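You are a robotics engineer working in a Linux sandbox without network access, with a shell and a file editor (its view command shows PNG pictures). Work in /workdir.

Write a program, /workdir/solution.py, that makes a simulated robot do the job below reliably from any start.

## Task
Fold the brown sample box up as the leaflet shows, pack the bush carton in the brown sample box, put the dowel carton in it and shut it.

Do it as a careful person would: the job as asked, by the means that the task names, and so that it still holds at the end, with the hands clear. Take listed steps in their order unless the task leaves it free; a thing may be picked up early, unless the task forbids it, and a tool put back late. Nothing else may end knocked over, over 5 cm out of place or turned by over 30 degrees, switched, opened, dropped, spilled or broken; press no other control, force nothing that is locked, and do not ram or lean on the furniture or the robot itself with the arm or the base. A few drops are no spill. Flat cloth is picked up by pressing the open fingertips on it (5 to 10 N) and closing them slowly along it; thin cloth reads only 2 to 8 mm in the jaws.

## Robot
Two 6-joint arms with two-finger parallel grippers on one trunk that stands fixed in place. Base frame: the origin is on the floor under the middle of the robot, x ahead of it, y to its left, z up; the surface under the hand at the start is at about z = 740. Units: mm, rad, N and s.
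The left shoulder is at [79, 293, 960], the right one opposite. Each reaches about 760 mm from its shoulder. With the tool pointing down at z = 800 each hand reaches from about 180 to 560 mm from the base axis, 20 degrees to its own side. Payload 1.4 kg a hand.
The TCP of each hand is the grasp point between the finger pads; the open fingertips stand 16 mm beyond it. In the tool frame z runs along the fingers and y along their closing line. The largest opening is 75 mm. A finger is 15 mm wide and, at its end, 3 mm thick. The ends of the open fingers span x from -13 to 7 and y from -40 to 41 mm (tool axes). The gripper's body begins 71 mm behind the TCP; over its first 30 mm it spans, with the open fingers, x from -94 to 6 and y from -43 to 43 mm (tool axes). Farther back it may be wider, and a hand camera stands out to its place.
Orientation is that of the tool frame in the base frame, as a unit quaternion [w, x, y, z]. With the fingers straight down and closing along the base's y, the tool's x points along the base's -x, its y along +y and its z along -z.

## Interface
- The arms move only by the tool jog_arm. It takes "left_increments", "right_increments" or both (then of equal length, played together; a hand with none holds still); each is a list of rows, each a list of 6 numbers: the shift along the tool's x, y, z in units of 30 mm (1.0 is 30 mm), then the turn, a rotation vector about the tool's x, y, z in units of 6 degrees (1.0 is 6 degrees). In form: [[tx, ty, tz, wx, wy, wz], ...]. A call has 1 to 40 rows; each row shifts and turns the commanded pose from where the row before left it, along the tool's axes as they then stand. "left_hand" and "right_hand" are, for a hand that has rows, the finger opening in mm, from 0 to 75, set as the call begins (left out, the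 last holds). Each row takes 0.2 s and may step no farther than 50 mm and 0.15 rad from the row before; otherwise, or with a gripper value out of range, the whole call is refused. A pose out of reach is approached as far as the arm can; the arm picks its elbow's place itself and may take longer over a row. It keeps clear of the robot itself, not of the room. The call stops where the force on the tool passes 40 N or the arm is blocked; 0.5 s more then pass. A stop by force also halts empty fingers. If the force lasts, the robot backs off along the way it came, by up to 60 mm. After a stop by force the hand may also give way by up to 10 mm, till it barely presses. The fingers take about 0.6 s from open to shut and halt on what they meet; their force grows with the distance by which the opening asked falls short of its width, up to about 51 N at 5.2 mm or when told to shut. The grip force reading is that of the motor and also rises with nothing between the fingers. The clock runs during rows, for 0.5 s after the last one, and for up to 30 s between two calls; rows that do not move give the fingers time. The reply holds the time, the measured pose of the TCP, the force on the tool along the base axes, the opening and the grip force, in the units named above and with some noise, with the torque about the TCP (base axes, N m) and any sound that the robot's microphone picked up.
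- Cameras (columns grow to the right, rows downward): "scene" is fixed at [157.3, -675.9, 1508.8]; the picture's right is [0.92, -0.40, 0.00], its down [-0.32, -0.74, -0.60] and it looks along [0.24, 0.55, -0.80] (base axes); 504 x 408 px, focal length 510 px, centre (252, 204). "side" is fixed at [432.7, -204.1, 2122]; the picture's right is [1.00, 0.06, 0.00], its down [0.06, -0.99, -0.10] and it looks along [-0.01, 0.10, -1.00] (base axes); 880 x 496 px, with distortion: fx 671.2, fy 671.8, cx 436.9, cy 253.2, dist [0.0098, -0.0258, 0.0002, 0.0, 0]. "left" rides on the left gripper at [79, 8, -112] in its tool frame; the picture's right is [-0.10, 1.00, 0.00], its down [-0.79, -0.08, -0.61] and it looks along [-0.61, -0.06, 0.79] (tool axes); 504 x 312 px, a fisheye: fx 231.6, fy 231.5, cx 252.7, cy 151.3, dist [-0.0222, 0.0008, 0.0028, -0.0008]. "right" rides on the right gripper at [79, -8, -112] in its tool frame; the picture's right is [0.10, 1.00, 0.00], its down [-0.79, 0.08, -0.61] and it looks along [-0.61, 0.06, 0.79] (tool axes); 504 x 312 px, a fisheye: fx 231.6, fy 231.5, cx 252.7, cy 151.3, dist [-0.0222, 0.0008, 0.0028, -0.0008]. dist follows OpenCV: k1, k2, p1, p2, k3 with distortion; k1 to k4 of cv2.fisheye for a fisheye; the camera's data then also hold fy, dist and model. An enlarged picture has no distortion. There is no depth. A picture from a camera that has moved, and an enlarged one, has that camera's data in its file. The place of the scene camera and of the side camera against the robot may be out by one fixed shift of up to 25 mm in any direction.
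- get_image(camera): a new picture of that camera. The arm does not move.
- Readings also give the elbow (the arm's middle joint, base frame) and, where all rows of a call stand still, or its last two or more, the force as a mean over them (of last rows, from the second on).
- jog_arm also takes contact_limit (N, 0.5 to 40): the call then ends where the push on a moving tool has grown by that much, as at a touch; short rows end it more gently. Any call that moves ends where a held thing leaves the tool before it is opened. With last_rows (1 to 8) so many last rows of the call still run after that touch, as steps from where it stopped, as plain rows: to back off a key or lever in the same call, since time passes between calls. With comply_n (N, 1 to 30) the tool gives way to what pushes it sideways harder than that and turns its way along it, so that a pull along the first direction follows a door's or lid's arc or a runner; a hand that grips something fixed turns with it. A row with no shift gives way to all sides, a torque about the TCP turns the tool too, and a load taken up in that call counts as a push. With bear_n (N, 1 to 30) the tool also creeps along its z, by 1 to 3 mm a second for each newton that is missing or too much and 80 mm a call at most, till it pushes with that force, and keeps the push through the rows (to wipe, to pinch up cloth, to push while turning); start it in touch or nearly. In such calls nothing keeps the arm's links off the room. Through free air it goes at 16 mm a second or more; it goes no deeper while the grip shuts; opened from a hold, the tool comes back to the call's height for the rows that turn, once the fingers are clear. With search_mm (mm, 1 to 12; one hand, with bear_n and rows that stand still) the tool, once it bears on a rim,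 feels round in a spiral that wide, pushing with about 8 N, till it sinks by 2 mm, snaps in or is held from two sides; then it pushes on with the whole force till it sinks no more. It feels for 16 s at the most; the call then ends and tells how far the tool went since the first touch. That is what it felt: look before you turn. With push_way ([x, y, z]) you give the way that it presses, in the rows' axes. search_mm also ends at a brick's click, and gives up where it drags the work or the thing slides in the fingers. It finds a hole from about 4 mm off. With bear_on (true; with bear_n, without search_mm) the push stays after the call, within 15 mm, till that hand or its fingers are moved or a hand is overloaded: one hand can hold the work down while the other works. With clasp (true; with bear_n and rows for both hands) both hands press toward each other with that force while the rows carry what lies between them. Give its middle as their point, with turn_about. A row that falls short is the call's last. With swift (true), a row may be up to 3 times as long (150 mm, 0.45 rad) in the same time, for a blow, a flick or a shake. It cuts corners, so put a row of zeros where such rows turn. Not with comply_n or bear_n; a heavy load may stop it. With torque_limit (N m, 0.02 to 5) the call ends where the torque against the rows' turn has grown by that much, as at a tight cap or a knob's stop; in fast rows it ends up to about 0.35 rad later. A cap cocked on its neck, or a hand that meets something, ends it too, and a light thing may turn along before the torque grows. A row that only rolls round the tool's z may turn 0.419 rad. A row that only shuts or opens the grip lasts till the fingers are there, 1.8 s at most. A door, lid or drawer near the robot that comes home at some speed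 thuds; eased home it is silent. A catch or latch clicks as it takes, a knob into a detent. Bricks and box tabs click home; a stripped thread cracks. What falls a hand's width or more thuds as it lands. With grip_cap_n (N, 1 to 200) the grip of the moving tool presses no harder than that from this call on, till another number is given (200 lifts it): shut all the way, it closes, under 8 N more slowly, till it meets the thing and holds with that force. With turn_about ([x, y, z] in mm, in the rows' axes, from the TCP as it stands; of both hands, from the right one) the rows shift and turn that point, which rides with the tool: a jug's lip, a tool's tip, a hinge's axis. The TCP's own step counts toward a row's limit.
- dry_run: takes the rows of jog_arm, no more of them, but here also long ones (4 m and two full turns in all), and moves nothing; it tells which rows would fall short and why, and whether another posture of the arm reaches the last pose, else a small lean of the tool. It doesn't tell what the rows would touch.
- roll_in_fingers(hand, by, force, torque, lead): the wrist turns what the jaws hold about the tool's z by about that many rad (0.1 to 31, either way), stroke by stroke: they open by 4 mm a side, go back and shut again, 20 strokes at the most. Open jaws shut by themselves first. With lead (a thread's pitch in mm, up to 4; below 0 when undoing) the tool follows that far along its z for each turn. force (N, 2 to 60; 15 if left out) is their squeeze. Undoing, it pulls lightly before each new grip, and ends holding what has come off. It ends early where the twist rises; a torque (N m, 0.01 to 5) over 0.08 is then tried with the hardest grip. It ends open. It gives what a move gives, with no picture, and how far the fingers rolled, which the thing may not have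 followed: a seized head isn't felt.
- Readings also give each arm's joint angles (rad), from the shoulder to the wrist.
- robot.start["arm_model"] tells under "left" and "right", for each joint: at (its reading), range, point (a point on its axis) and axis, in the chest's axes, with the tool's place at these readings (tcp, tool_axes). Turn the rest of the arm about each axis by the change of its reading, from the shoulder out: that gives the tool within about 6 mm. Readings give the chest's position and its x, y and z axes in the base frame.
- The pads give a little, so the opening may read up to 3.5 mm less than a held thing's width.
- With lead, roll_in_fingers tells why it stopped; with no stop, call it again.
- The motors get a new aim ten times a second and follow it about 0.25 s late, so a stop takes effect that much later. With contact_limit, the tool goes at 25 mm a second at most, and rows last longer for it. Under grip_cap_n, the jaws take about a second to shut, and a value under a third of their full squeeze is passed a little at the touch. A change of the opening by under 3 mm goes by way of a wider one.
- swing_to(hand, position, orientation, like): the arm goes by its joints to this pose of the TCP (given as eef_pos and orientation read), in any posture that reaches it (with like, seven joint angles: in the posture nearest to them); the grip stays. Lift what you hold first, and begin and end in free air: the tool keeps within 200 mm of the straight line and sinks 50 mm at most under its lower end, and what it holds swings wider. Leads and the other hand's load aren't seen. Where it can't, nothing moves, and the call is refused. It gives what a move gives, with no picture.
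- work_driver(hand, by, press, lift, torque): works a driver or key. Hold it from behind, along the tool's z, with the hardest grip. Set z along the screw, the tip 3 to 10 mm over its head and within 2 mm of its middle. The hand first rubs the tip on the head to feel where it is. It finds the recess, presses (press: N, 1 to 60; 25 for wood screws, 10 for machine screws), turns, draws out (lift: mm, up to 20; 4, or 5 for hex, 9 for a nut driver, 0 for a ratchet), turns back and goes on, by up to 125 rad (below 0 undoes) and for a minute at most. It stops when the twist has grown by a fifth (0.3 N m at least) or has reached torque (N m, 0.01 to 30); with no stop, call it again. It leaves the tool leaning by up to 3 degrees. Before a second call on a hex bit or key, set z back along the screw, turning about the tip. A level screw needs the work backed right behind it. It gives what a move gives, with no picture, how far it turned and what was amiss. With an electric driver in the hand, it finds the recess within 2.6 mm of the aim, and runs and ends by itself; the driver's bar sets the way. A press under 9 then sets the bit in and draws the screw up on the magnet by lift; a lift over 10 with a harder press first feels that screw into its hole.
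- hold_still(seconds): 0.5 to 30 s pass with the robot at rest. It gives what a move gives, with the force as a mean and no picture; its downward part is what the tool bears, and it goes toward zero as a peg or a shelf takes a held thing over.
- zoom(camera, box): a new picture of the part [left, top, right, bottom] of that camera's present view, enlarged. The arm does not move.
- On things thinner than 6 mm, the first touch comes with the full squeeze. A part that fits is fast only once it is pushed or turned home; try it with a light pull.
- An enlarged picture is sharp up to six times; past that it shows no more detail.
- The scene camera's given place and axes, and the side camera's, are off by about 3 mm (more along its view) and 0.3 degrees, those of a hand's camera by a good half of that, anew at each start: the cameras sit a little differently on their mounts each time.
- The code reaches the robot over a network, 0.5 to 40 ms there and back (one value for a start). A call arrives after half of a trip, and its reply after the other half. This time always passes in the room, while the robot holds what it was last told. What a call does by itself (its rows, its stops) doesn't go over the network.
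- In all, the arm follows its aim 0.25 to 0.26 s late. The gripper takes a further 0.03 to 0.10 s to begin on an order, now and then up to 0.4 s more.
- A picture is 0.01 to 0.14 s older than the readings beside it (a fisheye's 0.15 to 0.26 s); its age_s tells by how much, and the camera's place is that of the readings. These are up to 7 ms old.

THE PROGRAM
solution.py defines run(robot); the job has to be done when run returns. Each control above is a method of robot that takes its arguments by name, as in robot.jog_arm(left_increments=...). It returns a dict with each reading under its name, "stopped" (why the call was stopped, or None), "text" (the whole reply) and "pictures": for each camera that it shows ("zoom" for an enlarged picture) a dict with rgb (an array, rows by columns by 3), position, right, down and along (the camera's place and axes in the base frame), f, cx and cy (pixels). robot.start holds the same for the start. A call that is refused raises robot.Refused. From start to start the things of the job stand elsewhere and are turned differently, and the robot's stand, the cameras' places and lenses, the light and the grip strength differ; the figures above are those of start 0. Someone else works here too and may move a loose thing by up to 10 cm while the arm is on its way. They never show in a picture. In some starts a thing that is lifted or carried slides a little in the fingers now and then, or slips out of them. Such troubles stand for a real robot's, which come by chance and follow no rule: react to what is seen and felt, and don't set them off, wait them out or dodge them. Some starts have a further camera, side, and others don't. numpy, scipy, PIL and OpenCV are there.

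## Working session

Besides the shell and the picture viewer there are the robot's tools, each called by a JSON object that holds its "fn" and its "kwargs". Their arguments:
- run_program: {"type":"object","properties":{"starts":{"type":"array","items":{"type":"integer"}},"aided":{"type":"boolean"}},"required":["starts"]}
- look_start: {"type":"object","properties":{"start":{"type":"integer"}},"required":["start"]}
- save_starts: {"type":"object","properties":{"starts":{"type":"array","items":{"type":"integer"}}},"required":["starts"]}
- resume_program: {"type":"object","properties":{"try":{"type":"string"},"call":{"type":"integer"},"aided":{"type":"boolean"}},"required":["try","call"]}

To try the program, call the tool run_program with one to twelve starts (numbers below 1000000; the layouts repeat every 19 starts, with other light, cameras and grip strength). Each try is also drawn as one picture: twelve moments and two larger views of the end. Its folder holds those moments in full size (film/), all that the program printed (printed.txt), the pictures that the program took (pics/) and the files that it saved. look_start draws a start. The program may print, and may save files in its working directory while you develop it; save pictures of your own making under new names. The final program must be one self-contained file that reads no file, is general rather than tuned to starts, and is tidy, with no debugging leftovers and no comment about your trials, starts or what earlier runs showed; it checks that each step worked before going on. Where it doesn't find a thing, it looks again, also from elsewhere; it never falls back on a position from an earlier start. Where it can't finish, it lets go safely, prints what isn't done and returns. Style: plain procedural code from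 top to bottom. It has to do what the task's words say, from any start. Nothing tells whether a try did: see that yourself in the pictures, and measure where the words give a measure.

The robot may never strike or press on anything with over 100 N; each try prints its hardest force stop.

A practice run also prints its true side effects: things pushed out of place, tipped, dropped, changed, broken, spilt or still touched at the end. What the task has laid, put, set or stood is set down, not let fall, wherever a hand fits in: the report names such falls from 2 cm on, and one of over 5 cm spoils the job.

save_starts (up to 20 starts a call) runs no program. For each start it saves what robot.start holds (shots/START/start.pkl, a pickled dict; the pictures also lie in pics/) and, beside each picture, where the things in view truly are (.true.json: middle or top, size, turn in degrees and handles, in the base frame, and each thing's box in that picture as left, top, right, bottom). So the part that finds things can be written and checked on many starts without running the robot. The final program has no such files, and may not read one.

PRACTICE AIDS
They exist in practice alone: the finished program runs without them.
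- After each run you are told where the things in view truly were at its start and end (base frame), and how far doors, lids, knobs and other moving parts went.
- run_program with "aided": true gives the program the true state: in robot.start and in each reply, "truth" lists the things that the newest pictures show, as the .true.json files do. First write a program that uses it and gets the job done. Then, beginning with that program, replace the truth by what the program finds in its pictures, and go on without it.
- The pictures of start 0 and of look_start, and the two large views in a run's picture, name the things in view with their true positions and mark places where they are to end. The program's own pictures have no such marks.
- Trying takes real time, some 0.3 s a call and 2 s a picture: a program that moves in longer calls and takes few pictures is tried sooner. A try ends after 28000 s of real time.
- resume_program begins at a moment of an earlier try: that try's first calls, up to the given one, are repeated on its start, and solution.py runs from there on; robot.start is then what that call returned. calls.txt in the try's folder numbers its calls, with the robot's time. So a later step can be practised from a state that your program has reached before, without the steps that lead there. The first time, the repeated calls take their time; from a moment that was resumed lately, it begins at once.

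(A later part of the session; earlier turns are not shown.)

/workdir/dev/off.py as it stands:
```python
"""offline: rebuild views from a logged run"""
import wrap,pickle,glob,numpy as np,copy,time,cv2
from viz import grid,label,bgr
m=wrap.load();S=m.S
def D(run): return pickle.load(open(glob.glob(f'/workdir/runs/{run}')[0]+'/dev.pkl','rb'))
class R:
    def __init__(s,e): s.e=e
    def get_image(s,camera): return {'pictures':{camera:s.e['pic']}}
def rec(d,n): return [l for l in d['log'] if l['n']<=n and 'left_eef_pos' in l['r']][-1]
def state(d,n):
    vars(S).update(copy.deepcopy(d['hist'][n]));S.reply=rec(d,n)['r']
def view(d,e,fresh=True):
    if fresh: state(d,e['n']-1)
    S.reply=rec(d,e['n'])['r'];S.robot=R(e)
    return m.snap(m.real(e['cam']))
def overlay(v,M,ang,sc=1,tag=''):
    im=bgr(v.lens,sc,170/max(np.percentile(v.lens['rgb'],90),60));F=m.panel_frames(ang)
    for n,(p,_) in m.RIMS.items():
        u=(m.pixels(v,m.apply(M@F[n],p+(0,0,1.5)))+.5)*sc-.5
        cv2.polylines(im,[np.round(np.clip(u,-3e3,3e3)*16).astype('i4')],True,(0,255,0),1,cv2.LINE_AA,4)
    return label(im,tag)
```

{"fn": "run_program", "kwargs": {"starts": [2,7,15,9], "aided": true}}

```text
start 2: the program ran to its end; ended at 555 s after 336 calls; force stops 3, the hardest at 47 N; side effects: none; picture: runs/064_start2/film.png
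truly, at the start (base frame, mm): brown sample box middle [294.0, -165.0, 741.0], turned -157.0 degrees; bush carton middle [613.0, 251.0, 748.0], turned -139.0 degrees; brown sample box inside top [294.0, -167.0, 743.0], turned -157.0 degrees; dowel carton middle [513.0, 175.0, 748.0], turned 87.0 degrees; brown sample box front wall middle [253.0, -69.0, 741.0], turned to -0.0 degrees (shut 90.0, open 0.0); brown sample box back wall middle [334.0, -261.0, 741.0], turned to -0.0 degrees (shut 90.0, open 0.0); brown sample box right side middle [184.0, -211.0, 741.0], turned to -0.0 degrees (shut 90.0, open 0.0); brown sample box wall top middle [241.0, -40.0, 741.0], turned to -0.0 degrees (shut 90.0, open 0.0); brown sample box left side middle [404.0, -119.0, 741.0], turned to -0.0 degrees (shut 90.0, open 0.0); brown sample box right front ear middle [144.0, -116.0, 741.0], turned to -0.0 degrees (shut 90.0, open 0.0); brown sample box left front ear middle [364.0, -25.0, 741.0], turned to -0.0 degrees (shut 90.0, open 0.0); brown sample box inner wall middle [230.0, -12.0, 741.0], turned to -0.0 degrees (shut 90.0, open 0.0); brown sample box right back ear middle [223.0, -306.0, 741.0], turned to 0.0 degrees (shut 90.0, open 0.0); brown sample box left back ear middle [443.0, -214.0, 741.0], turned to 0.0 degrees (shut 90.0, open 0.0); brown sample box lid middle [372.0, -353.0, 741.0], turned to 0.0 degrees (shut 90.0, open 0.0); brown sample box right lid wing middle [274.0, -397.0, 741.0], turned to 0.0 degrees (shut 90.0, open 0.0)
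truly, at the end (base frame, mm): brown sample box middle [359.0, -16.0, 742.0], turned 179.0 degrees; bush carton middle [420.0, 254.0, 748.0], turned -180.0 degrees; brown sample box inside top [359.0, -17.0, 743.0], turned 179.0 degrees; dowel carton middle [309.0, 253.0, 748.0], turned 0.0 degrees; brown sample box back wall middle [358.0, -120.0, 742.0], turned to -0.1 degrees (shut 90.0, open 0.0); brown sample box right back ear middle [239.0, -117.0, 742.0], turned to 0.3 degrees (shut 90.0, open 0.0); brown sample box right side middle [240.0, -14.0, 742.0], turned to 0.2 degrees (shut 90.0, open 0.0); brown sample box left back ear middle [454.0, -119.0, 769.0], turned to -0.9 degrees (shut 90.0, open 0.0); brown sample box left side middle [455.0, -17.0, 769.0], turned to 81.7 degrees (shut 90.0, open 0.0); brown sample box lid middle [357.0, -219.0, 741.0], turned to 0.1 degrees (shut 90.0, open 0.0); brown sample box front wall middle [360.0, 89.0, 741.0], turned to 0.0 degrees (shut 90.0, open 0.0); brown sample box right lid wing middle [249.0, -221.0, 742.0], turned to 0.2 degrees (shut 90.0, open 0.0); brown sample box inner wall middle [361.0, 150.0, 742.0], turned to 0.1 degrees (shut 90.0, open 0.0); brown sample box right front ear middle [241.0, 88.0, 742.0], turned to 0.1 degrees (shut 90.0, open 0.0); brown sample box left front ear middle [456.0, 86.0, 769.0], turned to -0.9 degrees (shut 90.0, open 0.0); brown sample box wall top middle [361.0, 119.0, 742.0], turned to 0.3 degrees (shut 90.0, open 0.0)
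truly, parts that move: brown sample box front wall turns from 90 (shut) to 0 (open) degrees: -0 at the start, -0.3 to 0.2 on the way, 0 at the end; brown sample box back wall turns from 90 (shut) to 0 (open) degrees: -0 at the start, -0.2 to 0.2 on the way, -0.1 at the end; brown sample box right side turns from 90 (shut) to 0 (open) degrees: -0 at the start, -0 to 0.3 on the way, 0.2 at the end; brown sample box wall top turns from 90 (shut) to 0 (open) degrees: -0 at the start, -0.7 to 0.6 on the way, 0.3 at the end; brown sample box left side turns from 90 (shut) to 0 (open) degrees: -0 at the start, -0 to 141.4 on the way, 81.7 at the end; brown sample box right front ear turns from 90 (shut) to 0 (open) degrees: -0 at the start, -0 to 0.2 on the way, 0.1 at the end; brown sample box left front ear turns from 90 (shut) to 0 (open) degrees: -0 at the start, -10.9 to 0.1 on the way, -0.9 at the end; brown sample box inner wall turns from 90 (shut) to 0 (open) degrees: -0 at the start, -0.5 to 1 on the way, 0.1 at the end
0.2 -3.6  0.2]  
190 t312 look r  [369 -26 178]  d[ 1.5 -4.9  0.3] nbear 1/0 fbear -1/-1 
  choose fold_ear r (-1, -15) -147
fold: the right hand cannot reach its goal
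198 t325 look r  [357 -23 181]  d[ 2.3 -4.9  0.2] nbear 1/0 fbear -1/-1 
  [200] ['fold', 'hold_down'] stopped in row 8 (left hand): the force on the tool passed its limit at 47 N (the readings are from after the stop); the commanded pose is now the measured one
fold: stopped in row 8 (left hand): the force on the tool passed its limit at 47 N (the readings are from after the stop); the commanded pose is now the measured one
206 t335 look r  [354 -29 182]  d[ 0.9 -3.4  0.6] nbear 1/0 fbear -1/-1 
215 t352 look r  [355 -29 182]  d[ 0.4 -4.4  0.3]  
224 t366 look r  [356 -28 181]  d[ 0.4 -4.   0.2]  
233 t381 look r  [357 -28 181]  d[ 0.5 -4.1  0.4]  
242 t395 look r  [357 -27 181]  d[ 0.2 -3.8  0.2]  
251 t410 look r  [357 -27 181]  d[ 0.3 -3.4  0.2]  
253 t412 look r  [359 -28 181]  d[ 1.9 -4.7  0.2] nbear 1/0 fbear -1/-1 
  choose fold_ear r (-1, 30) -125
fold: the right hand cannot reach its goal
261 t425 look r  [337 -20 186]  d[ 1.5 -4.2  0.3] nbear 1/0 fbear -1/-1 
  [264] ['drag', 'slide'] stopped in row 2 (left hand): the force on the tool passed its limit at 44 N (the readings are from after the stop); the commanded pose is now the measured one
drag: stopped in row 2 (left hand): the force on the tool passed its limit at 44 N (the readings are from after the stop); the commanded pose is now the measured one
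271 t445 look r  [330 -16 187]  d[ 0.7 -4.3  0.1]  
280 t465 look r  [354 -23 181]  d[ 0.1 -4.5  0.1]  
289 t479 look r  [354 -22 181]  d[ 0.3 -4.   0.2]  
298 t493 look r  [355 -23 181]  d[ 0.4 -4.   0.1]  
307 t507 look r  [355 -23 181]  d[ 0.1 -4.6  0.1]  
309 t510 look r  [357 -23 181]  d[ 1.9 -4.9  0.1] nbear 1/0 fbear -1/-1 
  choose fold_ear r (-1, 30) -131
fold: the right hand cannot reach its goal
317 t522 look r  [340 -17 185]  d[ 2.1 -4.9  0.3] nbear 1/0 fbear -1/-1 
  [320] ['drag', 'slide'] stopped in row 4 (left hand): the force on the tool passed its limit at 40 N (the readings are from after the stop); the commanded pose is now the measured one
drag: stopped in row 4 (left hand): the force on the tool passed its limit at 40 N (the readings are from after the stop); the commanded pose is now the measured one
327 t540 look r  [346  -5 183]  d[-0.2 -4.   0.2]  
336 t555 look r  [358 -20 180]  d[-1.2 -3.8  0.3]  
== fold_ears False call 336 t555 [359 -16 179]
wall 416

start 7: the program ran to its end; ended at 918 s after 503 calls; force stops 2, the hardest at 40 N; side effects: none; picture: runs/064_start7/film.png
truly, at the start (base frame, mm): brown sample box middle [374.0, -312.0, 741.0], turned -167.0 degrees; bush carton middle [687.0, 46.0, 748.0], turned 159.0 degrees; brown sample box inside top [375.0, -314.0, 743.0], turned -167.0 degrees; dowel carton middle [431.0, 225.0, 748.0], turned 137.0 degrees; brown sample box front wall middle [351.0, -211.0, 741.0], turned to -0.0 degrees (shut 90.0, open 0.0); brown sample box wall top middle [344.0, -181.0, 741.0], turned to -0.0 degrees (shut 90.0, open 0.0); brown sample box right front ear middle [235.0, -239.0, 741.0], turned to -0.0 degrees (shut 90.0, open 0.0); brown sample box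 inner wall middle [337.0, -151.0, 741.0], turned to -0.0 degrees (shut 90.0, open 0.0); brown sample box right side middle [258.0, -339.0, 741.0], turned to -0.0 degrees (shut 90.0, open 0.0); brown sample box left front ear middle [467.0, -186.0, 741.0], turned to -0.0 degrees (shut 90.0, open 0.0); brown sample box left side middle [490.0, -286.0, 741.0], turned to -0.0 degrees (shut 90.0, open 0.0); brown sample box back wall middle [398.0, -414.0, 741.0], turned to -0.0 degrees (shut 90.0, open 0.0); brown sample box right back ear middle [282.0, -439.0, 741.0], turned to 0.0 degrees (shut 90.0, open 0.0); brown sample box left back ear middle [513.0, -385.0, 741.0], turned to 0.0 degrees (shut 90.0, open 0.0); box leaflet middle [666.0, -266.0, 873.0], turned -85.0 degrees; brown sample box lid middle [420.0, -510.0, 741.0], turned to 0.0 degrees (shut 90.0, open 0.0)
truly, at the end (base frame, mm): brown sample box middle [358.0, -87.0, 742.0], turned 178.0 degrees; bush carton middle [422.0, 248.0, 748.0], turned 180.0 degrees; brown sample box inside top [358.0, -88.0, 743.0], turned 178.0 degrees; dowel carton middle [309.0, 249.0, 748.0], turned 180.0 degrees; brown sample box inner wall middle [363.0, 40.0, 788.0], turned to 80.3 degrees (shut 90.0, open 0.0); brown sample box wall top middle [363.0, 45.0, 761.0], turned to 6.6 degrees (shut 90.0, open 0.0); brown sample box front wall middle [362.0, 16.0, 751.0], turned to 19.0 degrees (shut 90.0, open 0.0); brown sample box right front ear middle [292.0, -5.0, 775.0], turned to 77.6 degrees (shut 90.0, open 0.0); brown sample box left front ear middle [437.0, -11.0, 778.0], turned to 79.4 degrees (shut 90.0, open 0.0); brown sample box right side middle [261.0, -83.0, 769.0], turned to 77.4 degrees (shut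 90.0, open 0.0); brown sample box left side middle [460.0, -91.0, 767.0], turned to 67.4 degrees (shut 90.0, open 0.0); brown sample box lid flap middle [347.0, -384.0, 742.0], turned to 0.7 degrees (shut 90.0, open 0.0); brown sample box right lid wing middle [242.0, -289.0, 742.0], turned to 0.8 degrees (shut 90.0, open 0.0); brown sample box lid middle [350.0, -290.0, 741.0], turned to 0.0 degrees (shut 90.0, open 0.0); brown sample box right back ear middle [285.0, -166.0, 774.0], turned to 73.4 degrees (shut 90.0, open 0.0); brown sample box left back ear middle [431.0, -171.0, 778.0], turned to 73.2 degrees (shut 90.0, open 0.0)
truly, parts that move: brown sample box front wall turns from 90 (shut) to 0 (open) degrees: -0 at the start, -0.5 to 93.1 on the way, 19 at the end; brown sample box wall top turns from 90 (shut) to 0 (open) degrees: -0 at the start, -2.1 to 15.6 on the way, 6.6 at the end; brown sample box right front ear turns from 90 (shut) to 0 (open) degrees: -0 at the start, -5.4 to 136.2 on the way, 77.6 at the end; brown sample box inner wall turns from 90 (shut) to 0 (open) degrees: -0 at the start, -0 to 146 on the way, 80.3 at the end; brown sample box right side turns from 90 (shut) to 0 (open) degrees: -0 at the start, -0 to 138.4 on the way, 77.4 at the end; brown sample box left front ear turns from 90 (shut) to 0 (open) degrees: -0 at the start, -9.4 to 137.7 on the way, 79.4 at the end; brown sample box left side turns from 90 (shut) to 0 (open) degrees: -0 at the start, -0 to 140.8 on the way, 67.4 at the end; brown sample box back wall turns from 90 (shut) to 0 (open) degrees: -0 at the start, -2.4 to 0.4 on the way, -0 at the end
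658 look r  [362 -28 178]  d[-0.9  1.5  0.2] nfear 81/76 nbear 92/88 top 7/1 inne 37/44 
  [394] ['attempt', 'roll_front'] stopped in row 5 (left hand): the force on the tool passed its limit at 40 N (the readings are from after the stop); the commanded pose is now the measured one
roll_front: stopped in row 5 (left hand): the force on the tool passed its limit at 40 N (the readings are from after the stop); the commanded pose is now the measured one
could not draw back: the left hand cannot reach its goal
400 t715 look l  [436  -6 163]  d[ 7.5 -2.4 -0.2] nside 76/80 nbear 92/72 fbear 91/72 fron 60/61 top 14/3 inne 56/66 
409 t732 look r  [397 -28 167]  d[-0.2  0.4  0.1] nfear 81/77 nbear 92/72 fbear 91/72 fron 66/41 top 16/-1 inne 58/48 
418 t750 look r  [370 -27 171]  d[-0.4 -1.1  0.7] nbear 92/72 fbear 91/72 fron 65/40 top 16/1 
427 t767 look r  [368 -15 170]  d[-1.2  1.1  0.4] nbear 92/73 fbear 91/73 fron 65/42 top 16/1 inne 58/53 
436 t785 look r  [ 358 -150  169]  d[-2.7  0.7  0.3] nbear 92/73 fbear 77/73 fron 78/49 top 17/4 
  [439] ['drag', 'slide'] stopped in row 1 (left hand): the force on the tool passed its limit at 40 N (the readings are from after the stop); the commanded pose is now the measured one
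drag: stopped in row 1 (left hand): the force on the tool passed its limit at 40 N (the readings are from after the stop); the commanded pose is now the measured one
446 t806 look r False [ 358 -150  169]  d[51.3 94.7 -0.2] nside 82/78 fside 81/66 nbear 92/73 fbear 77/72 fron 78/18 top 17/7 inne 59/80 
449 t810 look l  [ 312 -201  168]  d[ 4.7 44.5 -1.2] nside 82/78 fside 81/66 nbear 92/73 fbear 77/72 inne 59/80 
452 t814 look l False [ 312 -201  168]  d[ 4.7 44.5 -1.2] nside 82/78 fside 81/66 nbear 92/73 fbear 77/72 fron 51/18 top 20/7 inne 60/80 
455 t823 look r  [ 307 -244  170]  d[0.  0.9 0.5] nside 82/78 nbear 92/73 fbear 77/72 fron 18/18 top 24/7 inne 61/80 
464 t844 look r  [ 332 -110  185]  d[ 0.1 -1.3  0.3] nbear 92/73 top 25/6 inne 64/80 
473 t861 look r  [342 -87 183]  d[-0.9  0.7  0.5] nbear 92/73 top 25/7 inne 64/80 
482 t877 look r  [350 -90 181]  d[-0.7  0.8  0.6] nbear 92/73 top 25/7 inne 65/80 
491 t894 look r  [355 -87 179]  d[-0.7  0.7  0.5] nbear 92/73 top 25/7 inne 65/80 
500 t911 look r  [358 -86 178]  d[-0.4  0.9  0.4] nfear 82/78 nbear 92/73 top 25/7 inne 65/80 
503 t918 look l  [359 -74 178]  d[ 0.4 13.1 -0.1] nfear 82/78 nbear 92/73 fron 35/19 top 33/7 inne 60/80 
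== fold_front False call 503 t918 [358 -87 178]
wall 705

start 15: the program ran to its end; ended at 381 s after 242 calls; force stops 0; side effects: none; picture: runs/064_start15/film.png
truly, at the start (base frame, mm): brown sample box middle [425.0, -182.0, 741.0], turned -12.0 degrees; bush carton middle [401.0, 164.0, 748.0], turned 53.0 degrees; brown sample box inside top [425.0, -181.0, 743.0], turned -12.0 degrees; dowel carton middle [608.0, 138.0, 748.0], turned -26.0 degrees; brown sample box left side middle [308.0, -158.0, 741.0], turned to -0.0 degrees (shut 90.0, open 0.0); brown sample box left front ear middle [287.0, -258.0, 741.0], turned to -0.0 degrees (shut 90.0, open 0.0); brown sample box left back ear middle [330.0, -57.0, 741.0], turned to 0.0 degrees (shut 90.0, open 0.0); brown sample box front wall middle [403.0, -284.0, 741.0], turned to -0.0 degrees (shut 90.0, open 0.0); brown sample box wall top middle [397.0, -314.0, 741.0], turned to -0.0 degrees (shut 90.0, open 0.0); brown sample box back wall middle [446.0, -80.0, 741.0], turned to -0.0 degrees (shut 90.0, open 0.0); brown sample box inner wall middle [391.0, -344.0, 741.0], turned to -0.0 degrees (shut 90.0, open 0.0); brown sample box left lid wing middle [362.0, 42.0, 741.0], turned to 0.0 degrees (shut 90.0, open 0.0); brown sample box right side middle [541.0, -207.0, 741.0], turned to -0.0 degrees (shut 90.0, open 0.0); brown sample box lid middle [467.0, 17.0, 741.0], turned to 0.0 degrees (shut 90.0, open 0.0); brown sample box right front ear middle [520.0, -307.0, 741.0], turned to -0.0 degrees (shut 90.0, open 0.0); brown sample box right back ear middle [562.0, -107.0, 741.0], turned to 0.0 degrees (shut 90.0, open 0.0)
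truly, at the end (base frame, mm): brown sample box middle [401.0, 29.0, 741.0], turned 6.0 degrees; bush carton middle [316.0, -439.0, 748.0], turned -180.0 degrees; brown sample box inside top [401.0, 30.0, 743.0], turned 6.0 degrees; dowel carton middle [423.0, -441.0, 748.0], turned 180.0 degrees; brown sample box left side middle [287.0, 17.0, 757.0], turned to 35.0 degrees (shut 90.0, open 0.0); brown sample box left back ear middle [277.0, 119.0, 757.0], turned to 0.3 degrees (shut 90.0, open 0.0); brown sample box left front ear middle [298.0, -85.0, 757.0], turned to 0.1 degrees (shut 90.0, open 0.0); brown sample box back wall middle [390.0, 132.0, 742.0], turned to 0.0 degrees (shut 90.0, open 0.0); brown sample box left lid wing middle [272.0, 223.0, 742.0], turned to 0.3 degrees (shut 90.0, open 0.0); brown sample box front wall middle [412.0, -75.0, 742.0], turned to 0.0 degrees (shut 90.0, open 0.0); brown sample box right side middle [498.0, 39.0, 769.0], turned to 78.5 degrees (shut 90.0, open 0.0); brown sample box lid middle [380.0, 231.0, 742.0], turned to -0.0 degrees (shut 90.0, open 0.0); brown sample box right back ear middle [487.0, 141.0, 768.0], turned to -0.1 degrees (shut 90.0, open 0.0); brown sample box wall top middle [415.0, -106.0, 742.0], turned to 0.5 degrees (shut 90.0, open 0.0); brown sample box inner wall middle [418.0, -136.0, 742.0], turned to -0.0 degrees (shut 90.0, open 0.0); brown sample box right front ear middle [508.0, -63.0, 768.0], turned to -0.3 degrees (shut 90.0, open 0.0)
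truly, parts that move: brown sample box left side turns from 90 (shut) to 0 (open) degrees: -0 at the start, -0 to 66.2 on the way, 35 at the end; brown sample box left front ear turns from 90 (shut) to 0 (open) degrees: -0 at the start, -0 to 0.2 on the way, 0.1 at the end; brown sample box left back ear turns from 90 (shut) to 0 (open) degrees: 0 at the start, 0 to 0.3 on the way, 0.3 at the end; brown sample box front wall turns from 90 (shut) to 0 (open) degrees: -0 at the start, -0 to 0.3 on the way, 0 at the end; brown sample box wall top turns from 90 (shut) to 0 (open) degrees: -0 at the start, -0 to 0.6 on the way, 0.5 at the end; brown sample box back wall turns from 90 (shut) to 0 (open) degrees: -0 at the start, -0.2 to 0.2 on the way, 0 at the end; brown sample box inner wall turns from 90 (shut) to 0 (open) degrees: -0 at the start, -0 to -0 on the way, -0 at the end; brown sample box left lid wing turns from 90 (shut) to 0 (open) degrees: 0 at the start, 0 to 0.3 on the way, 0.3 at the end
== find_blank True call 12 t9 [425 182 192]
14 t14 carton bush r True [ 401 -167  -54] [-0.1 -3.3 -0.8]
24 t34 carton bush l True [286 -31  88] [ 2.1 -6.9 -0.9]
33 t50 carton dowel r True [ 612 -141   26] [ 4.1 -2.7 -0.4]
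42 t64 carton dowel r True [ 471 -181   26] [ 0.6 -3.4  0.5]
52 t82 carton dowel l True [284 -24  89] [ 1.9 -7.2 -1.3]
== park_cartons True call 59 t92 [425 181 192]
62 t97 look r  [427 178 191]  d[ 2.3 -2.6 -0.1]  
71 t118 look r  [347 -27 179]  d[ 1.  -1.1 -0.2]  
98 t154 look r  [337 -29 180]  d[-4.5  0.9 -0.2]  
== lay_out_blank True call 98 t154 [341 -30 180]
101 t157 look r  [340 -30 180]  d[-1.4  0.3  0.3] fside 1/0 
115 t177 look r  [339 -28 181]  d[-0.9  3.   0.9] fside 19/20 
  [120] ['attempt', 'lift'] stopped in row 3 (left hand): the held thing left the tool; the commanded pose is now the measured one
130 t199 look r  [340 -27 180]  d[-2.8  3.3  0.7] fside 26/28 
144 t220 look r  [342 -26 181]  d[-2.7  4.   0.9] fside 38/39 
154 t243 look r  [338 -30 181]  d[-2.4 -0.3  0.3] fside 76/75 
166 t266 look r  [335 -30 181]  d[-2.8 -0.2  0.3] fside 80/79 
175 t284 look r  [375 -27 176]  d[-3.5 -0.3 -0.1]  
184 t300 look r  [382 -27 175]  d[-3.5 -0.6  0. ]  
187 t304 look r  [382 -25 176]  d[-4.   1.   0.3] nside 2/0 
200 t324 look r  [380 -26 175]  d[-3.4  0.9  0.1] nside 20/20 
213 t345 look r  [377 -24 175]  d[-3.5  2.   0.1] nside 34/35 
  choose way_across r (25, 55, 1) -101
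bend: the left hand cannot reach its goal
220 t355 look r  [397 -27 174]  d[-3.7  1.5 -0. ] nside 35/35 
  choose way_across r (-15, 55, -1) -110
bend: the left hand cannot reach its goal
224 t360 look r  [399 -29 174]  d[-1.7 -0.4 -0.2] nside 34/35 
  choose way_across r (-15, 55, -1) -111
bend: the left hand cannot reach its goal
228 t364 look r  [399 -28 174]  d[-2.   0.1 -0.3] nside 34/35 
  choose way_across r (-15, 55, -1) -110
bend: the left hand cannot reach its goal
232 t369 look r  [399 -28 174]  d[-2.4  0.4 -0.3] nside 35/35 
  choose way_across r (-15, 55, -1) -110
bend: the left hand cannot reach its goal
236 t374 look r  [398 -27 174]  d[-3.5  1.5 -0. ] nside 35/35 
  choose way_across r (-15, 55, -1) -110
bend: the left hand cannot reach its goal
240 t378 look r  [398 -27 174]  d[-3.3  1.6 -0. ] nside 35/35 
  choose way_across r (-15, 55, -1) -110
bend: the left hand cannot reach its goal
== fold_sides False call 242 t381 [401 -29 174]
wall 307

start 9: the program ran to its end; ended at 960 s after 530 calls; force stops 1, the hardest at 40 N; side effects: none; picture: runs/064_start9/film.png
truly, at the start (base frame, mm): brown sample box middle [319.0, -74.0, 741.0], turned 158.0 degrees; bush carton middle [435.0, 225.0, 748.0], turned -29.0 degrees; brown sample box inside top [318.0, -76.0, 743.0], turned 158.0 degrees; dowel carton middle [587.0, 306.0, 748.0], turned -99.0 degrees; brown sample box front wall middle [358.0, 22.0, 741.0], turned to -0.0 degrees (shut 90.0, open 0.0); brown sample box back wall middle [280.0, -171.0, 741.0], turned to -0.0 degrees (shut 90.0, open 0.0); brown sample box left side middle [429.0, -119.0, 741.0], turned to -0.0 degrees (shut 90.0, open 0.0); brown sample box right side middle [209.0, -30.0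, 741.0], turned to -0.0 degrees (shut 90.0, open 0.0); brown sample box wall top middle [370.0, 51.0, 741.0], turned to -0.0 degrees (shut 90.0, open 0.0); brown sample box left front ear middle [468.0, -24.0, 741.0], turned to -0.0 degrees (shut 90.0, open 0.0); brown sample box left back ear middle [391.0, -214.0, 741.0], turned to 0.0 degrees (shut 90.0, open 0.0); brown sample box right front ear middle [247.0, 65.0, 741.0], turned to -0.0 degrees (shut 90.0, open 0.0); brown sample box inner wall middle [381.0, 79.0, 741.0], turned to -0.0 degrees (shut 90.0, open 0.0); brown sample box right back ear middle [170.0, -125.0, 741.0], turned to 0.0 degrees (shut 90.0, open 0.0); brown sample box lid middle [242.0, -263.0, 741.0], turned to -0.0 degrees (shut 90.0, open 0.0); brown sample box left lid wing middle [341.0, -307.0, 741.0], turned to 0.0 degrees (shut 90.0, open 0.0)
truly, at the end (base frame, mm): brown sample box middle [371.0, -22.0, 741.0], turned 173.0 degrees; bush carton middle [310.0, 246.0, 748.0], turned 0.0 degrees; brown sample box inside top [370.0, -24.0, 743.0], turned 173.0 degrees; dowel carton middle [489.0, 305.0, 748.0], turned -99.0 degrees; brown sample box right back ear middle [290.0, -87.0, 777.0], turned to 88.3 degrees (shut 90.0, open 0.0); brown sample box right side middle [271.0, -10.0, 768.0], turned to 71.6 degrees (shut 90.0, open 0.0); brown sample box left back ear middle [427.0, -103.0, 772.0], turned to 91.0 degrees (shut 90.0, open 0.0); brown sample box back wall middle [358.0, -126.0, 742.0], turned to 0.1 degrees (shut 90.0, open 0.0); brown sample box right front ear middle [308.0, 65.0, 777.0], turned to 78.6 degrees (shut 90.0, open 0.0); brown sample box left side middle [465.0, -34.0, 769.0], turned to 83.1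 degrees (shut 90.0, open 0.0); brown sample box left front ear middle [446.0, 47.0, 772.0], turned to 80.9 degrees (shut 90.0, open 0.0); brown sample box inner wall middle [388.0, 114.0, 783.0], turned to 62.0 degrees (shut 90.0, open 0.0); brown sample box front wall middle [384.0, 81.0, 747.0], turned to 12.5 degrees (shut 90.0, open 0.0); brown sample box lid middle [345.0, -224.0, 742.0], turned to -0.1 degrees (shut 90.0, open 0.0); brown sample box right lid wing middle [238.0, -214.0, 742.0], turned to 0.2 degrees (shut 90.0, open 0.0); brown sample box wall top middle [387.0, 110.0, 755.0], turned to 13.0 degrees (shut 90.0, open 0.0)
truly, parts that move: brown sample box front wall turns from 90 (shut) to 0 (open) degrees: -0 at the start, -0.8 to 92.1 on the way, 12.5 at the end; brown sample box back wall turns from 90 (shut) to 0 (open) degrees: -0 at the start, -0.7 to 0.3 on the way, 0.1 at the end; brown sample box left side turns from 90 (shut) to 0 (open) degrees: -0 at the start, -0 to 139.9 on the way, 83.1 at the end; brown sample box right side turns from 90 (shut) to 0 (open) degrees: -0 at the start, -0 to 139.3 on the way, 71.6 at the end; brown sample box wall top turns from 90 (shut) to 0 (open) degrees: -0 at the start, -1 to 35.3 on the way, 13 at the end; brown sample box left front ear turns from 90 (shut) to 0 (open) degrees: -0 at the start, -10.7 to 138.7 on the way, 80.9 at the end; brown sample box left back ear turns from 90 (shut) to 0 (open) degrees: 0 at the start, -10.6 to 155.3 on the way, 91 at the end; brown sample box right front ear turns from 90 (shut) to 0 (open) degrees: -0 at the start, -6.7 to 136.3 on the way, 78.6 at the end
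  0. ] nside 83/82 
== fold_sides True call 215 t331 [389 -36 173]
224 t348 look r  [372 -28 175]  d[-6.3  4.3 -0. ]  
227 t351 look r  [378 -31 175]  d[-0.1  1.4 -0. ] nbear -1/-1 fbear -2/-1 
240 t388 look r  [379 -31 175]  d[ 0.4  2.  -0. ] nbear 93/89 fbear -2/-1 
253 t419 look r  [381 -31 176]  d[-1.3  4.2  0.4] nbear 93/89 fbear 91/92 
256 t426 look l  [383 -33 176]  d[1.4 1.9 0.4] nbear 93/89 inne -1/0 
265 t443 look r  [370 -25 176]  d[-0.6  5.4 -0.1] nbear 93/89 
268 t448 look l  [370 -31 176]  d[-0.8 -0.  -0.1] nbear 93/89 inne -0/0 
281 t468 look l  [371 -27 177]  d[0.4 1.9 0.1] nbear 93/89 inne 14/15 
  [285] ['attempt', 'lift'] stopped in row 1 (left hand): the force on the tool passed its limit at 40 N (the readings are from after the stop); the commanded pose is now the measured one
lift: stopped in row 1 (left hand): the force on the tool passed its limit at 40 N (the readings are from after the stop); the commanded pose is now the measured one
289 t478 look l  [372 -26 176]  d[ 0.8  0.7 -0.1] nbear 93/89 inne 15/16 
302 t497 look l  [369 -23 176]  d[-1.6  2.1 -0. ] nbear 93/89 inne 27/27 
315 t517 look l  [370 -20 176]  d[-1.1  2.4 -0.2] nbear 93/89 inne 35/35 
318 t521 look l  [371 -22 176]  d[-0.1  0.8 -0.4] nfear -1/-1 ffear -1/-1 nbear 93/89 
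  [326] ['fold', 'fold_ear'] stopped in row 3 (left hand): the held thing left the tool; the commanded pose is now the measured one
332 t558 look l  [369 -21 177]  d[ 0.4  1.4 -0.1] nfear 82/80 ffear -2/-1 nbear 93/89 
  [338] ['fold', 'fold_ear'] stopped in row 3 (left hand): the held thing left the tool; the commanded pose is now the measured one
346 t590 look l  [369 -22 177]  d[-0.7  1.1 -0.3] nfear 82/80 ffear 82/82 nbear 93/89 
== fold_ears True call 346 t590 [370 -23 177]
394 t682 look l False [369 -22 177]  d[-7.7 25.5 -1.3] nside 83/68 fside 84/76 nbear 93/89 fron 51/41 top 20/1 inne 60/37 
397 t688 look r  [377 -43 178]  d[ 0.4  4.5 -0.3] nbear 93/89 fron 29/41 top 13/1 inne 44/37 
406 t707 look r  [365 -30 177]  d[-0.1  4.8 -0.1] nbear 93/89 fron 33/39 top 11/1 inne 30/37 
445 t784 look l  [368 -25 175]  d[-0.5  3.3 -0.2] nbear 93/88 fron 54/51 top 22/16 inne 61/72 
488 t870 look l  [369  -9 175]  d[-0.2 17.5 -0.4] nbear 93/88 fron 33/13 top 37/17 inne 60/74 
527 t953 look l False [369  -9 175]  d[-1.9 13.1  2.1] nside 80/72 nbear 93/88 fron 51/12 top 20/13 
530 t960 look r  [371 -18 173]  d[ 0.1  4.7 -0.2] nbear 93/88 fron 8/12 
== fold_front False call 530 t960 [371 -22 173]
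wall 731
```

```bash
cd /workdir/runs; head -36 064_start2/printed.txt | cut -c1-150; echo; sed -n '8,52p' 064_start7/printed.txt | cut -c1-150; echo; sed -n '8,30p' 064_start9/printed.txt | cut -c1-150
```

```text
== find_blank True call 12 t9 [ 294 -165  203]
14 t15 carton dowel l True [513 174  88] [ 0.  -1.4  1.3]
23 t28 carton bush l True [614 251  41] [ 0.9 -0.2  0.5]
31 t40 carton bush l True [484 255  42] [-0.  -1.9  0.7]
== park_cartons True call 38 t49 [ 294 -165  203]
41 t53 look r  [ 297 -170  202]  d[ 3.5 -5.3 -0. ]  
50 t72 look r  [333 -40 185]  d[ 1.6 -3.  -0.1]  
77 t110 look r  [336 -35 182]  d[-0.8 -4.   0.4]  
== lay_out_blank True call 77 t110 [337 -31 182]
80 t115 look r  [337 -34 181]  d[ 0.5 -3.2 -0.3] fside -1/0 
95 t145 look r  [340 -36 181]  d[ 1.8 -5.4 -0.4] fside 7/7 
109 t165 look r  [344 -35 181]  d[ 1.6 -5.8 -0.3] fside 21/24 
123 t185 look r  [347 -34 181]  d[ 0.9 -5.7  0. ] fside 35/35 
133 t212 look r  [354 -23 181]  d[ 0.2 -5.   0.3] fside 83/83 
142 t230 look r  [386 -23 179]  d[ 0.5 -4.6  0.2]  
151 t246 look r  [386 -23 178]  d[-0.9 -4.2  0.4]  
160 t262 look r  [387 -24 178]  d[ 0.5 -5.   0.1]  
169 t278 look r  [386 -23 178]  d[-0.2 -3.7  0.2]  
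178 t294 look r  [386 -23 178]  d[-0.5 -3.9  0.4]  
== fold_sides True call 178 t294 [387 -19 178]
187 t309 look r  [368 -24 178]  d[ 0.2 -3.6  0.2]  
190 t312 look r  [369 -26 178]  d[ 1.5 -4.9  0.3] nbear 1/0 fbear -1/-1 
  choose fold_ear r (-1, -15) -147
fold: the right hand cannot reach its goal
198 t325 look r  [357 -23 181]  d[ 2.3 -4.9  0.2] nbear 1/0 fbear -1/-1 
  [200] ['fold', 'hold_down'] stopped in row 8 (left hand): the force on the tool passed its limit at 47 N (the readings are from after the stop); the
fold: stopped in row 8 (left hand): the force on the tool passed its limit at 47 N (the readings are from after the stop); the commanded pose is now t
206 t335 look r  [354 -29 182]  d[ 0.9 -3.4  0.6] nbear 1/0 fbear -1/-1 
215 t352 look r  [355 -29 182]  d[ 0.4 -4.4  0.3]  
224 t366 look r  [356 -28 181]  d[ 0.4 -4.   0.2]  
233 t381 look r  [357 -28 181]  d[ 0.5 -4.1  0.4]  
242 t395 look r  [357 -27 181]  d[ 0.2 -3.8  0.2]  
251 t410 look r  [357 -27 181]  d[ 0.3 -3.4  0.2]  
253 t412 look r  [359 -28 181]  d[ 1.9 -4.7  0.2] nbear 1/0 fbear -1/-1 
  choose fold_ear r (-1, 30) -125
fold: the right hand cannot reach its goal

59 t90 look r  [335 -45 180]  d[-3.  -1.5  0.2]  
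== lay_out_blank True call 77 t107 [338 -44 180]
80 t117 look r  [335 -45 181]  d[-3.2 -1.2  0.9] fside 3/0 
94 t141 look r  [336 -48 180]  d[-0.9 -3.2 -0.2] fside 19/20 
108 t166 look r  [338 -45 180]  d[-0.4 -0.9  0.8] fside 33/33 
118 t189 look r  [336 -42 181]  d[-0.7 -1.1  0.4] fside 83/82 
127 t206 look r  [387 -29 177]  d[-2.7 -0.4  0.3]  
130 t210 look r  [387 -25 177]  d[-2.8  3.5  0.3] nside 2/0 
144 t230 look r  [384 -26 177]  d[-2.   2.4  0.1] nside 18/20 
157 t249 look r  [381 -27 177]  d[-1.7  1.8  0.4] nside 33/34 
  [162] ['attempt', 'lift'] stopped in row 3 (right hand): the held thing left the tool; the commanded pose is now the measured one
  [164] ['attempt', 'lift'] stopped in row 2 (right hand): the held thing left the tool; the commanded pose is now the measured one
  [166] ['attempt', 'lift'] stopped in row 3 (right hand): the held thing left the tool; the commanded pose is now the measured one
174 t272 look r  [378 -32 177]  d[-2.6  1.5  0.4] nside 53/54 
  choose way_across r (25, 55, 1) -4
  [178] ['attempt', 'bend'] the right forearm leant on something, up to 7 N
  [179] ['raise_panel', 'attempt'] the right forearm leant on something, up to 7 N
  [180] ['attempt', 'bend'] the right forearm leant on something, up to 7 N
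184 t296 look r  [381 -30 176]  d[-0.9  0.4  0.2] nside 82/82 
== fold_sides True call 184 t296 [382 -31 176]
193 t311 look r  [369 -29 177]  d[-5.4 -1.5  0.5]  
196 t314 look r  [374 -29 177]  d[ 0.4 -0.9  0.3] nbear -1/-1 fbear -2/-1 
209 t351 look r  [373 -29 177]  d[ 0.4 -0.7  0.2] nbear 92/89 fbear -2/-1 
  [214] ['fold', 'fold_ear'] stopped in row 2 (right hand): the held thing left the tool; the commanded pose is now the measured one
223 t384 look r  [376 -28 176]  d[-1.1  0.6  0.8] nbear 92/89 fbear 91/89 
226 t390 look l  [377 -29 176]  d[-0.5 -0.2  0.5] inne -1/0 
240 t410 look l  [377 -26 176]  d[-0.7 -0.2  0.4] inne 14/16 
254 t431 look l  [376 -21 176]  d[-1.4  0.5  0.5] inne 23/24 
267 t450 look l  [377 -17 176]  d[-0.3  0.5  0.2] inne 29/31 
280 t470 look l  [377 -14 176]  d[ 0.1 -0.2  0.4] inne 36/36 
283 t473 look l  [378 -16 176]  d[ 0.6 -2.4  0.1] nfear -1/-1 ffear -1/-1 
  [289] ['fold', 'fold_ear'] stopped in row 3 (left hand): the held thing left the tool; the commanded pose is now the measured one
297 t511 look l  [373 -14 177]  d[ 0.2 -1.3  0.2] nfear 81/80 ffear -1/-1 
  [303] ['fold', 'fold_ear'] stopped in row 7 (left hand): the held thing left the tool; the commanded pose is now the measured one
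311 t542 look l  [373 -16 178]  d[-0.6 -1.2 -0. ] nfear 81/80 ffear 81/81 
== fold_ears True call 311 t542 [373 -14 178]
359 t634 look l False [373 -16 178]  d[-8.1 33.8 -2. ] nside 82/69 fside 84/75 nfear 81/77 nbear 92/88 fron 51/31 top 20/1 inne 60/44 
362 t640 look r  [381 -48 180]  d[-0.2  1.3  0.2] nfear 81/77 nbear 92/88 fron 27/31 top 10/1 inne 38/44 
371 t658 look r  [362 -28 178]  d[-0.9  1.5  0.2] nfear 81/76 nbear 92/88 top 7/1 inne 37/44 
  [394] ['attempt', 'roll_front'] stopped in row 5 (left hand): the force on the tool passed its limit at 40 N (the readings are from after the stop);
roll_front: stopped in row 5 (left hand): the force on the tool passed its limit at 40 N (the readings are from after the stop); the commanded pose is
could not draw back: the left hand cannot reach its goal
400 t715 look l  [436  -6 163]  d[ 7.5 -2.4 -0.2] nside 76/80 nbear 92/72 fbear 91/72 fron 60/61 top 14/3 inne 56/66 
409 t732 look r  [397 -28 167]  d[-0.2  0.4  0.1] nfear 81/77 nbear 92/72 fbear 91/72 fron 66/41 top 16/-1 inne 58/48 
418 t750 look r  [370 -27 171]  d[-0.4 -1.1  0.7] nbear 92/72 fbear 91/72 fron 65/40 top 16/1 

77 t106 look r  [339 -36 177]  d[-2.7  4.1 -0.3]  
86 t122 look r  [340 -37 177]  d[-2.9  3.5 -0.3]  
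95 t137 look r  [340 -37 177]  d[-2.9  3.7 -0.1]  
== lay_out_blank True call 95 t137 [343 -41 177]
98 t140 look r  [341 -40 177]  d[-1.3  1.   0.1] fside 1/0 
112 t160 look r  [344 -36 178]  d[0.8 5.3 0.8] fside 17/20 
126 t181 look r  [345 -38 178]  d[-0.2  3.6  0.5] fside 30/32 
140 t201 look r  [348 -38 177]  d[0.3 3.4 0.8] fside 41/41 
150 t224 look r  [347 -33 177]  d[-1.1  1.4  0.2] fside 83/83 
159 t241 look r  [388 -27 176]  d[-2.3  3.  -0.1]  
162 t244 look r  [388 -25 176]  d[-2.7  5.5 -0.2] nside 1/0 
175 t264 look r  [386 -26 176]  d[-2.3  4.2 -0.1] nside 18/20 
188 t283 look r  [384 -25 176]  d[-1.6  3.9 -0.1] nside 32/34 
  [194] ['attempt', 'lift'] stopped in row 2 (right hand): the held thing left the tool; the commanded pose is now the measured one
  [197] ['attempt', 'lift'] stopped in row 3 (right hand): the held thing left the tool; the commanded pose is now the measured one
  [199] ['attempt', 'lift'] stopped in row 3 (right hand): the held thing left the tool; the commanded pose is now the measured one
205 t308 look r  [381 -37 174]  d[-1.6  1.1  0. ] nside 50/51 
  [209] ['attempt', 'bend'] the right forearm leant on something, up to 6 N
  [210] ['raise_panel', 'attempt'] the right forearm leant on something, up to 5 N
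  [211] ['attempt', 'bend'] the right forearm leant on something, up to 4 N
215 t331 look r  [386 -32 173]  d[-2.8  4.2  0. ] nside 83/82 
== fold_sides True call 215 t331 [389 -36 173]
224 t348 look r  [372 -28 175]  d[-6.3  4.3 -0. ]  
```

```bash
cd /workdir/dev; python3 tr.py 064_start7 312 360; echo; python3 tr.py 064_start9 282 286; echo; python3 tr.py 064_start15 145 166
```

```text
312 travel l [  54 -218   74] w0 G37 F2  [373 -14 178]  
313 travel r [ 2 47 72] w0 G41 F5    
314 hold_down r [ 6 48  5] w0 G41 F21    
315 roll_front l [ 59 -41  81] w0 G38 F8 nside:79 fside:80 nfear:86 ffear:87 fron:77 top:11 inne:74   
316 roll_front l [ 59 -36  71][  59 -109   67] w72 G0 F4 nfear:81 ffear:82 fron:57 top:3 inne:42   
317 roll_front l [ 59 -41  54][  58 -114   57] w72 G1 F8 fron:51 inne:45   
318 roll_front l [ 60 -54  59][  58 -105   63] w51 G4 F8 fron:60 top:1 inne:34   
319 roll_front l [ 61 -68  41][  58 -119   48] w51 G4 F13 fron:41 top:6 inne:58   
320 roll_front l [ 59 -93  34][  58 -126   40] w34 G52 F13 nside:69 nfear:56 fron:31 inne:60   
321 roll_front l [ 60 -94  25][  58 -128   31] w35 G11 F13 nfear:51 ffear:74 fron:21 top:9 inne:72   
322 roll_front l [ 59 -99  21][  58 -132   27] w34 G52 F8 nfear:46 ffear:68 fron:16   
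323 roll_front l [ 59 -96  22][  58 -130   28] w34 G34 F14 nfear:48   
324 roll_front l [ 59 -99  21][  58 -132   27] w34 G52 F8 nfear:46   
325 roll_front l [ 60 -98  21][  59 -131   27] w34 G52 F15 inne:73   
326 roll_front l [ 59 -99  21][  58 -132   26] w34 G51 F8    
327 roll_front l [ 59 -98  21][  58 -130   27] w34 G52 F12    
328 roll_front l [ 59 -99  20][  58 -132   26] w34 G52 F9 ffear:65   
329 roll_front l [ 59 -98  21][  58 -131   27] w34 G52 F11    
330 roll_front l [ 59 -98  24][  58 -131   29] w34 G52 F7 nfear:47 fron:18 inne:71   
331 roll_front l [  61 -100   17][  60 -133   23] w34 G51 F22 nfear:44 ffear:64 fron:14 inne:74   
332 roll_front l [ 61 -99  19][  60 -132   26] w33 G50 F23 ffear:66 fron:17   
333 roll_front l [  61 -102   15][  60 -135   19] w33 G50 F21 fside:85 nfear:41 ffear:56 fron:10   
334 roll_front l [  61 -100   17][  60 -132   25] w33 G50 F22 fside:83 nfear:43 ffear:59 fron:16   
335 roll_front l [  61 -100   14][  60 -133   17] w34 G52 F20 fside:86 ffear:52 fron:9 top:11 inne:76   
336 roll_front l [  61 -100   14][  60 -133   18] w34 G51 F21 nfear:42   
337 roll_front l [ 60 -99  20][  59 -132   25] w34 G51 F9 fside:82 nfear:44 ffear:60 fron:13 top:9   
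338 roll_front l [ 60 -99  20][  59 -132   25] w34 G51 F9    
339 roll_front l [  61 -100   17][  60 -133   22] w33 G51 F22    
340 roll_front l [ 61 -99  18][  60 -132   25] w33 G51 F22 fron:16   
341 roll_front l [  61 -100   15][  60 -133   18] w34 G51 F19 fside:86 nfear:41 ffear:54 fron:10   
342 roll_front l [ 62 -99  15][  60 -132   23] w33 G51 F22 fside:83 fron:14   
343 roll_front l [  61 -100   11][  60 -133   15] w34 G52 F19 fside:87 ffear:46 fron:6 top:11 inne:78   
344 roll_front l [  62 -101   11][  61 -134   16] w33 G51 F21    
345 roll_front l [ 61 -98  21][  60 -131   26] w34 G52 F8 fside:82 nfear:44 ffear:62 fron:14 top:9 inne:75   
346 roll_front l [ 61 -98  21][  60 -131   26] w34 G52 F8    
347 roll_front l [  62 -100   17][  61 -133   22] w33 G51 F21 nfear:42 ffear:60 [374 -16 179]  
348 roll_front l [ 62 -99  18][  61 -132   25] w33 G51 F22 ffear:62 fron:16   
349 roll_front l [  62 -101   15][  61 -134   19] w33 G51 F21 fside:86 ffear:55 fron:10   
350 roll_front l [ 62 -99  16][  61 -131   24] w33 G50 F22 fside:83 fron:14 inne:77   
351 roll_front l [ 62 -99  12][  61 -133   17] w34 G52 F19 fside:86 ffear:48 fron:7 top:11   
352 roll_front l [  62 -100   13][  61 -133   17] w34 G51 F21 nfear:41   
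353 roll_front l [ 61 -98  20][  60 -131   26] w34 G52 F9 fside:82 nfear:44 ffear:59 fron:13 top:9   
354 roll_front l [ 63 -65  27][  62 -125   35] w60 G3 F9 nfear:61 ffear:66 fron:22 inne:75   
355 roll_front l [ 62 -39  90][ 62 -97  77] w60 G0 F3 fside:75 nfear:77 ffear:80 fron:61 top:3 inne:49   
356 lift_off r [ 5 46 68] w0 G41 F3 fron:38 inne:46 [377 -46 181]  
357 travel r [ 80 365 170] w0 G40 F5    
358 travel l [  39 -109  103][ -35 -109  102] w75 G0 F2 fron:31 inne:44 [381 -49 180]  
360 travel l [ 102 -303  173][ 104 -377  173] w75 G0 F3    

282 travel l [  -6 -137   76][  -6 -197   76] w60 G0 F5  [371 -29 176]  
283 lift l [   2 -139    2][   2 -198    0] w60 G0 F14    
284 lift l [   2 -142    2][   2 -193    0] w51 G2 F12  [371 -26 176]  
285 lift l [   1 -144    5][   1 -191    2] w47 G0 F1    stopped in row 1 (left hand): the force on the tool passed i
286 retreat l [   1 -138    4][   1 -197    1] w60 G0 F1    

145 travel r [-146   29   75][-80  29  76] w66 G0 F14  [345 -30 180]  
146 bend r [-148   27   12][-82  27  13] w66 G0 F5    
147 bend r [-103   29    9][-79  29   9] w25 G3 F5 fside:61 [330 -32 181]  
148 bend r [-82  22  14][-75  22   6] w11 G22 F14 fside:129 [331 -30 183]  
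149 bend    
150 bend r [-90  29   9] w2 G18 F10 fside:83 [340 -30 180]  
151 bend r [-115   28    7][-66  28  12] w50 G0 F1 fside:75   
152 bend r [-119   29   73][-70  29  74] w50 G0 F5    
153 travel r [-94  30  80][-19  30  80] w75 G0 F3    
155 travel r [-113   29   76][-39  29  70] w75 G0 F4    
156 flatten r [-105   28   15][-31  28   5] w74 G0 F17 fside:79 [338 -30 181]  
157 flatten r [-94  27  42][-30  28   5] w74 G0 F19 fside:94   
158 flatten r [-88  26  38][-32  27   5] w64 G0 F16 fside:103   
159 flatten r [-80  26  33][-34  26   5] w54 G0 F16 fside:112   
160 flatten r [-73  26  29][-35  26   5] w44 G0 F14 fside:122   
161 flatten r [-68  26  24][-37  25   5] w36 G0 F14 fside:134   
162 flatten    
163 flatten r [-112   27   28][-40  27   7] w75 G0 F3 fside:79   
164 flatten r [-118   28   76][-43  29  77] w75 G0 F11    
165 travel r [-94  30  79][-19  31  81] w75 G0 F5    
```

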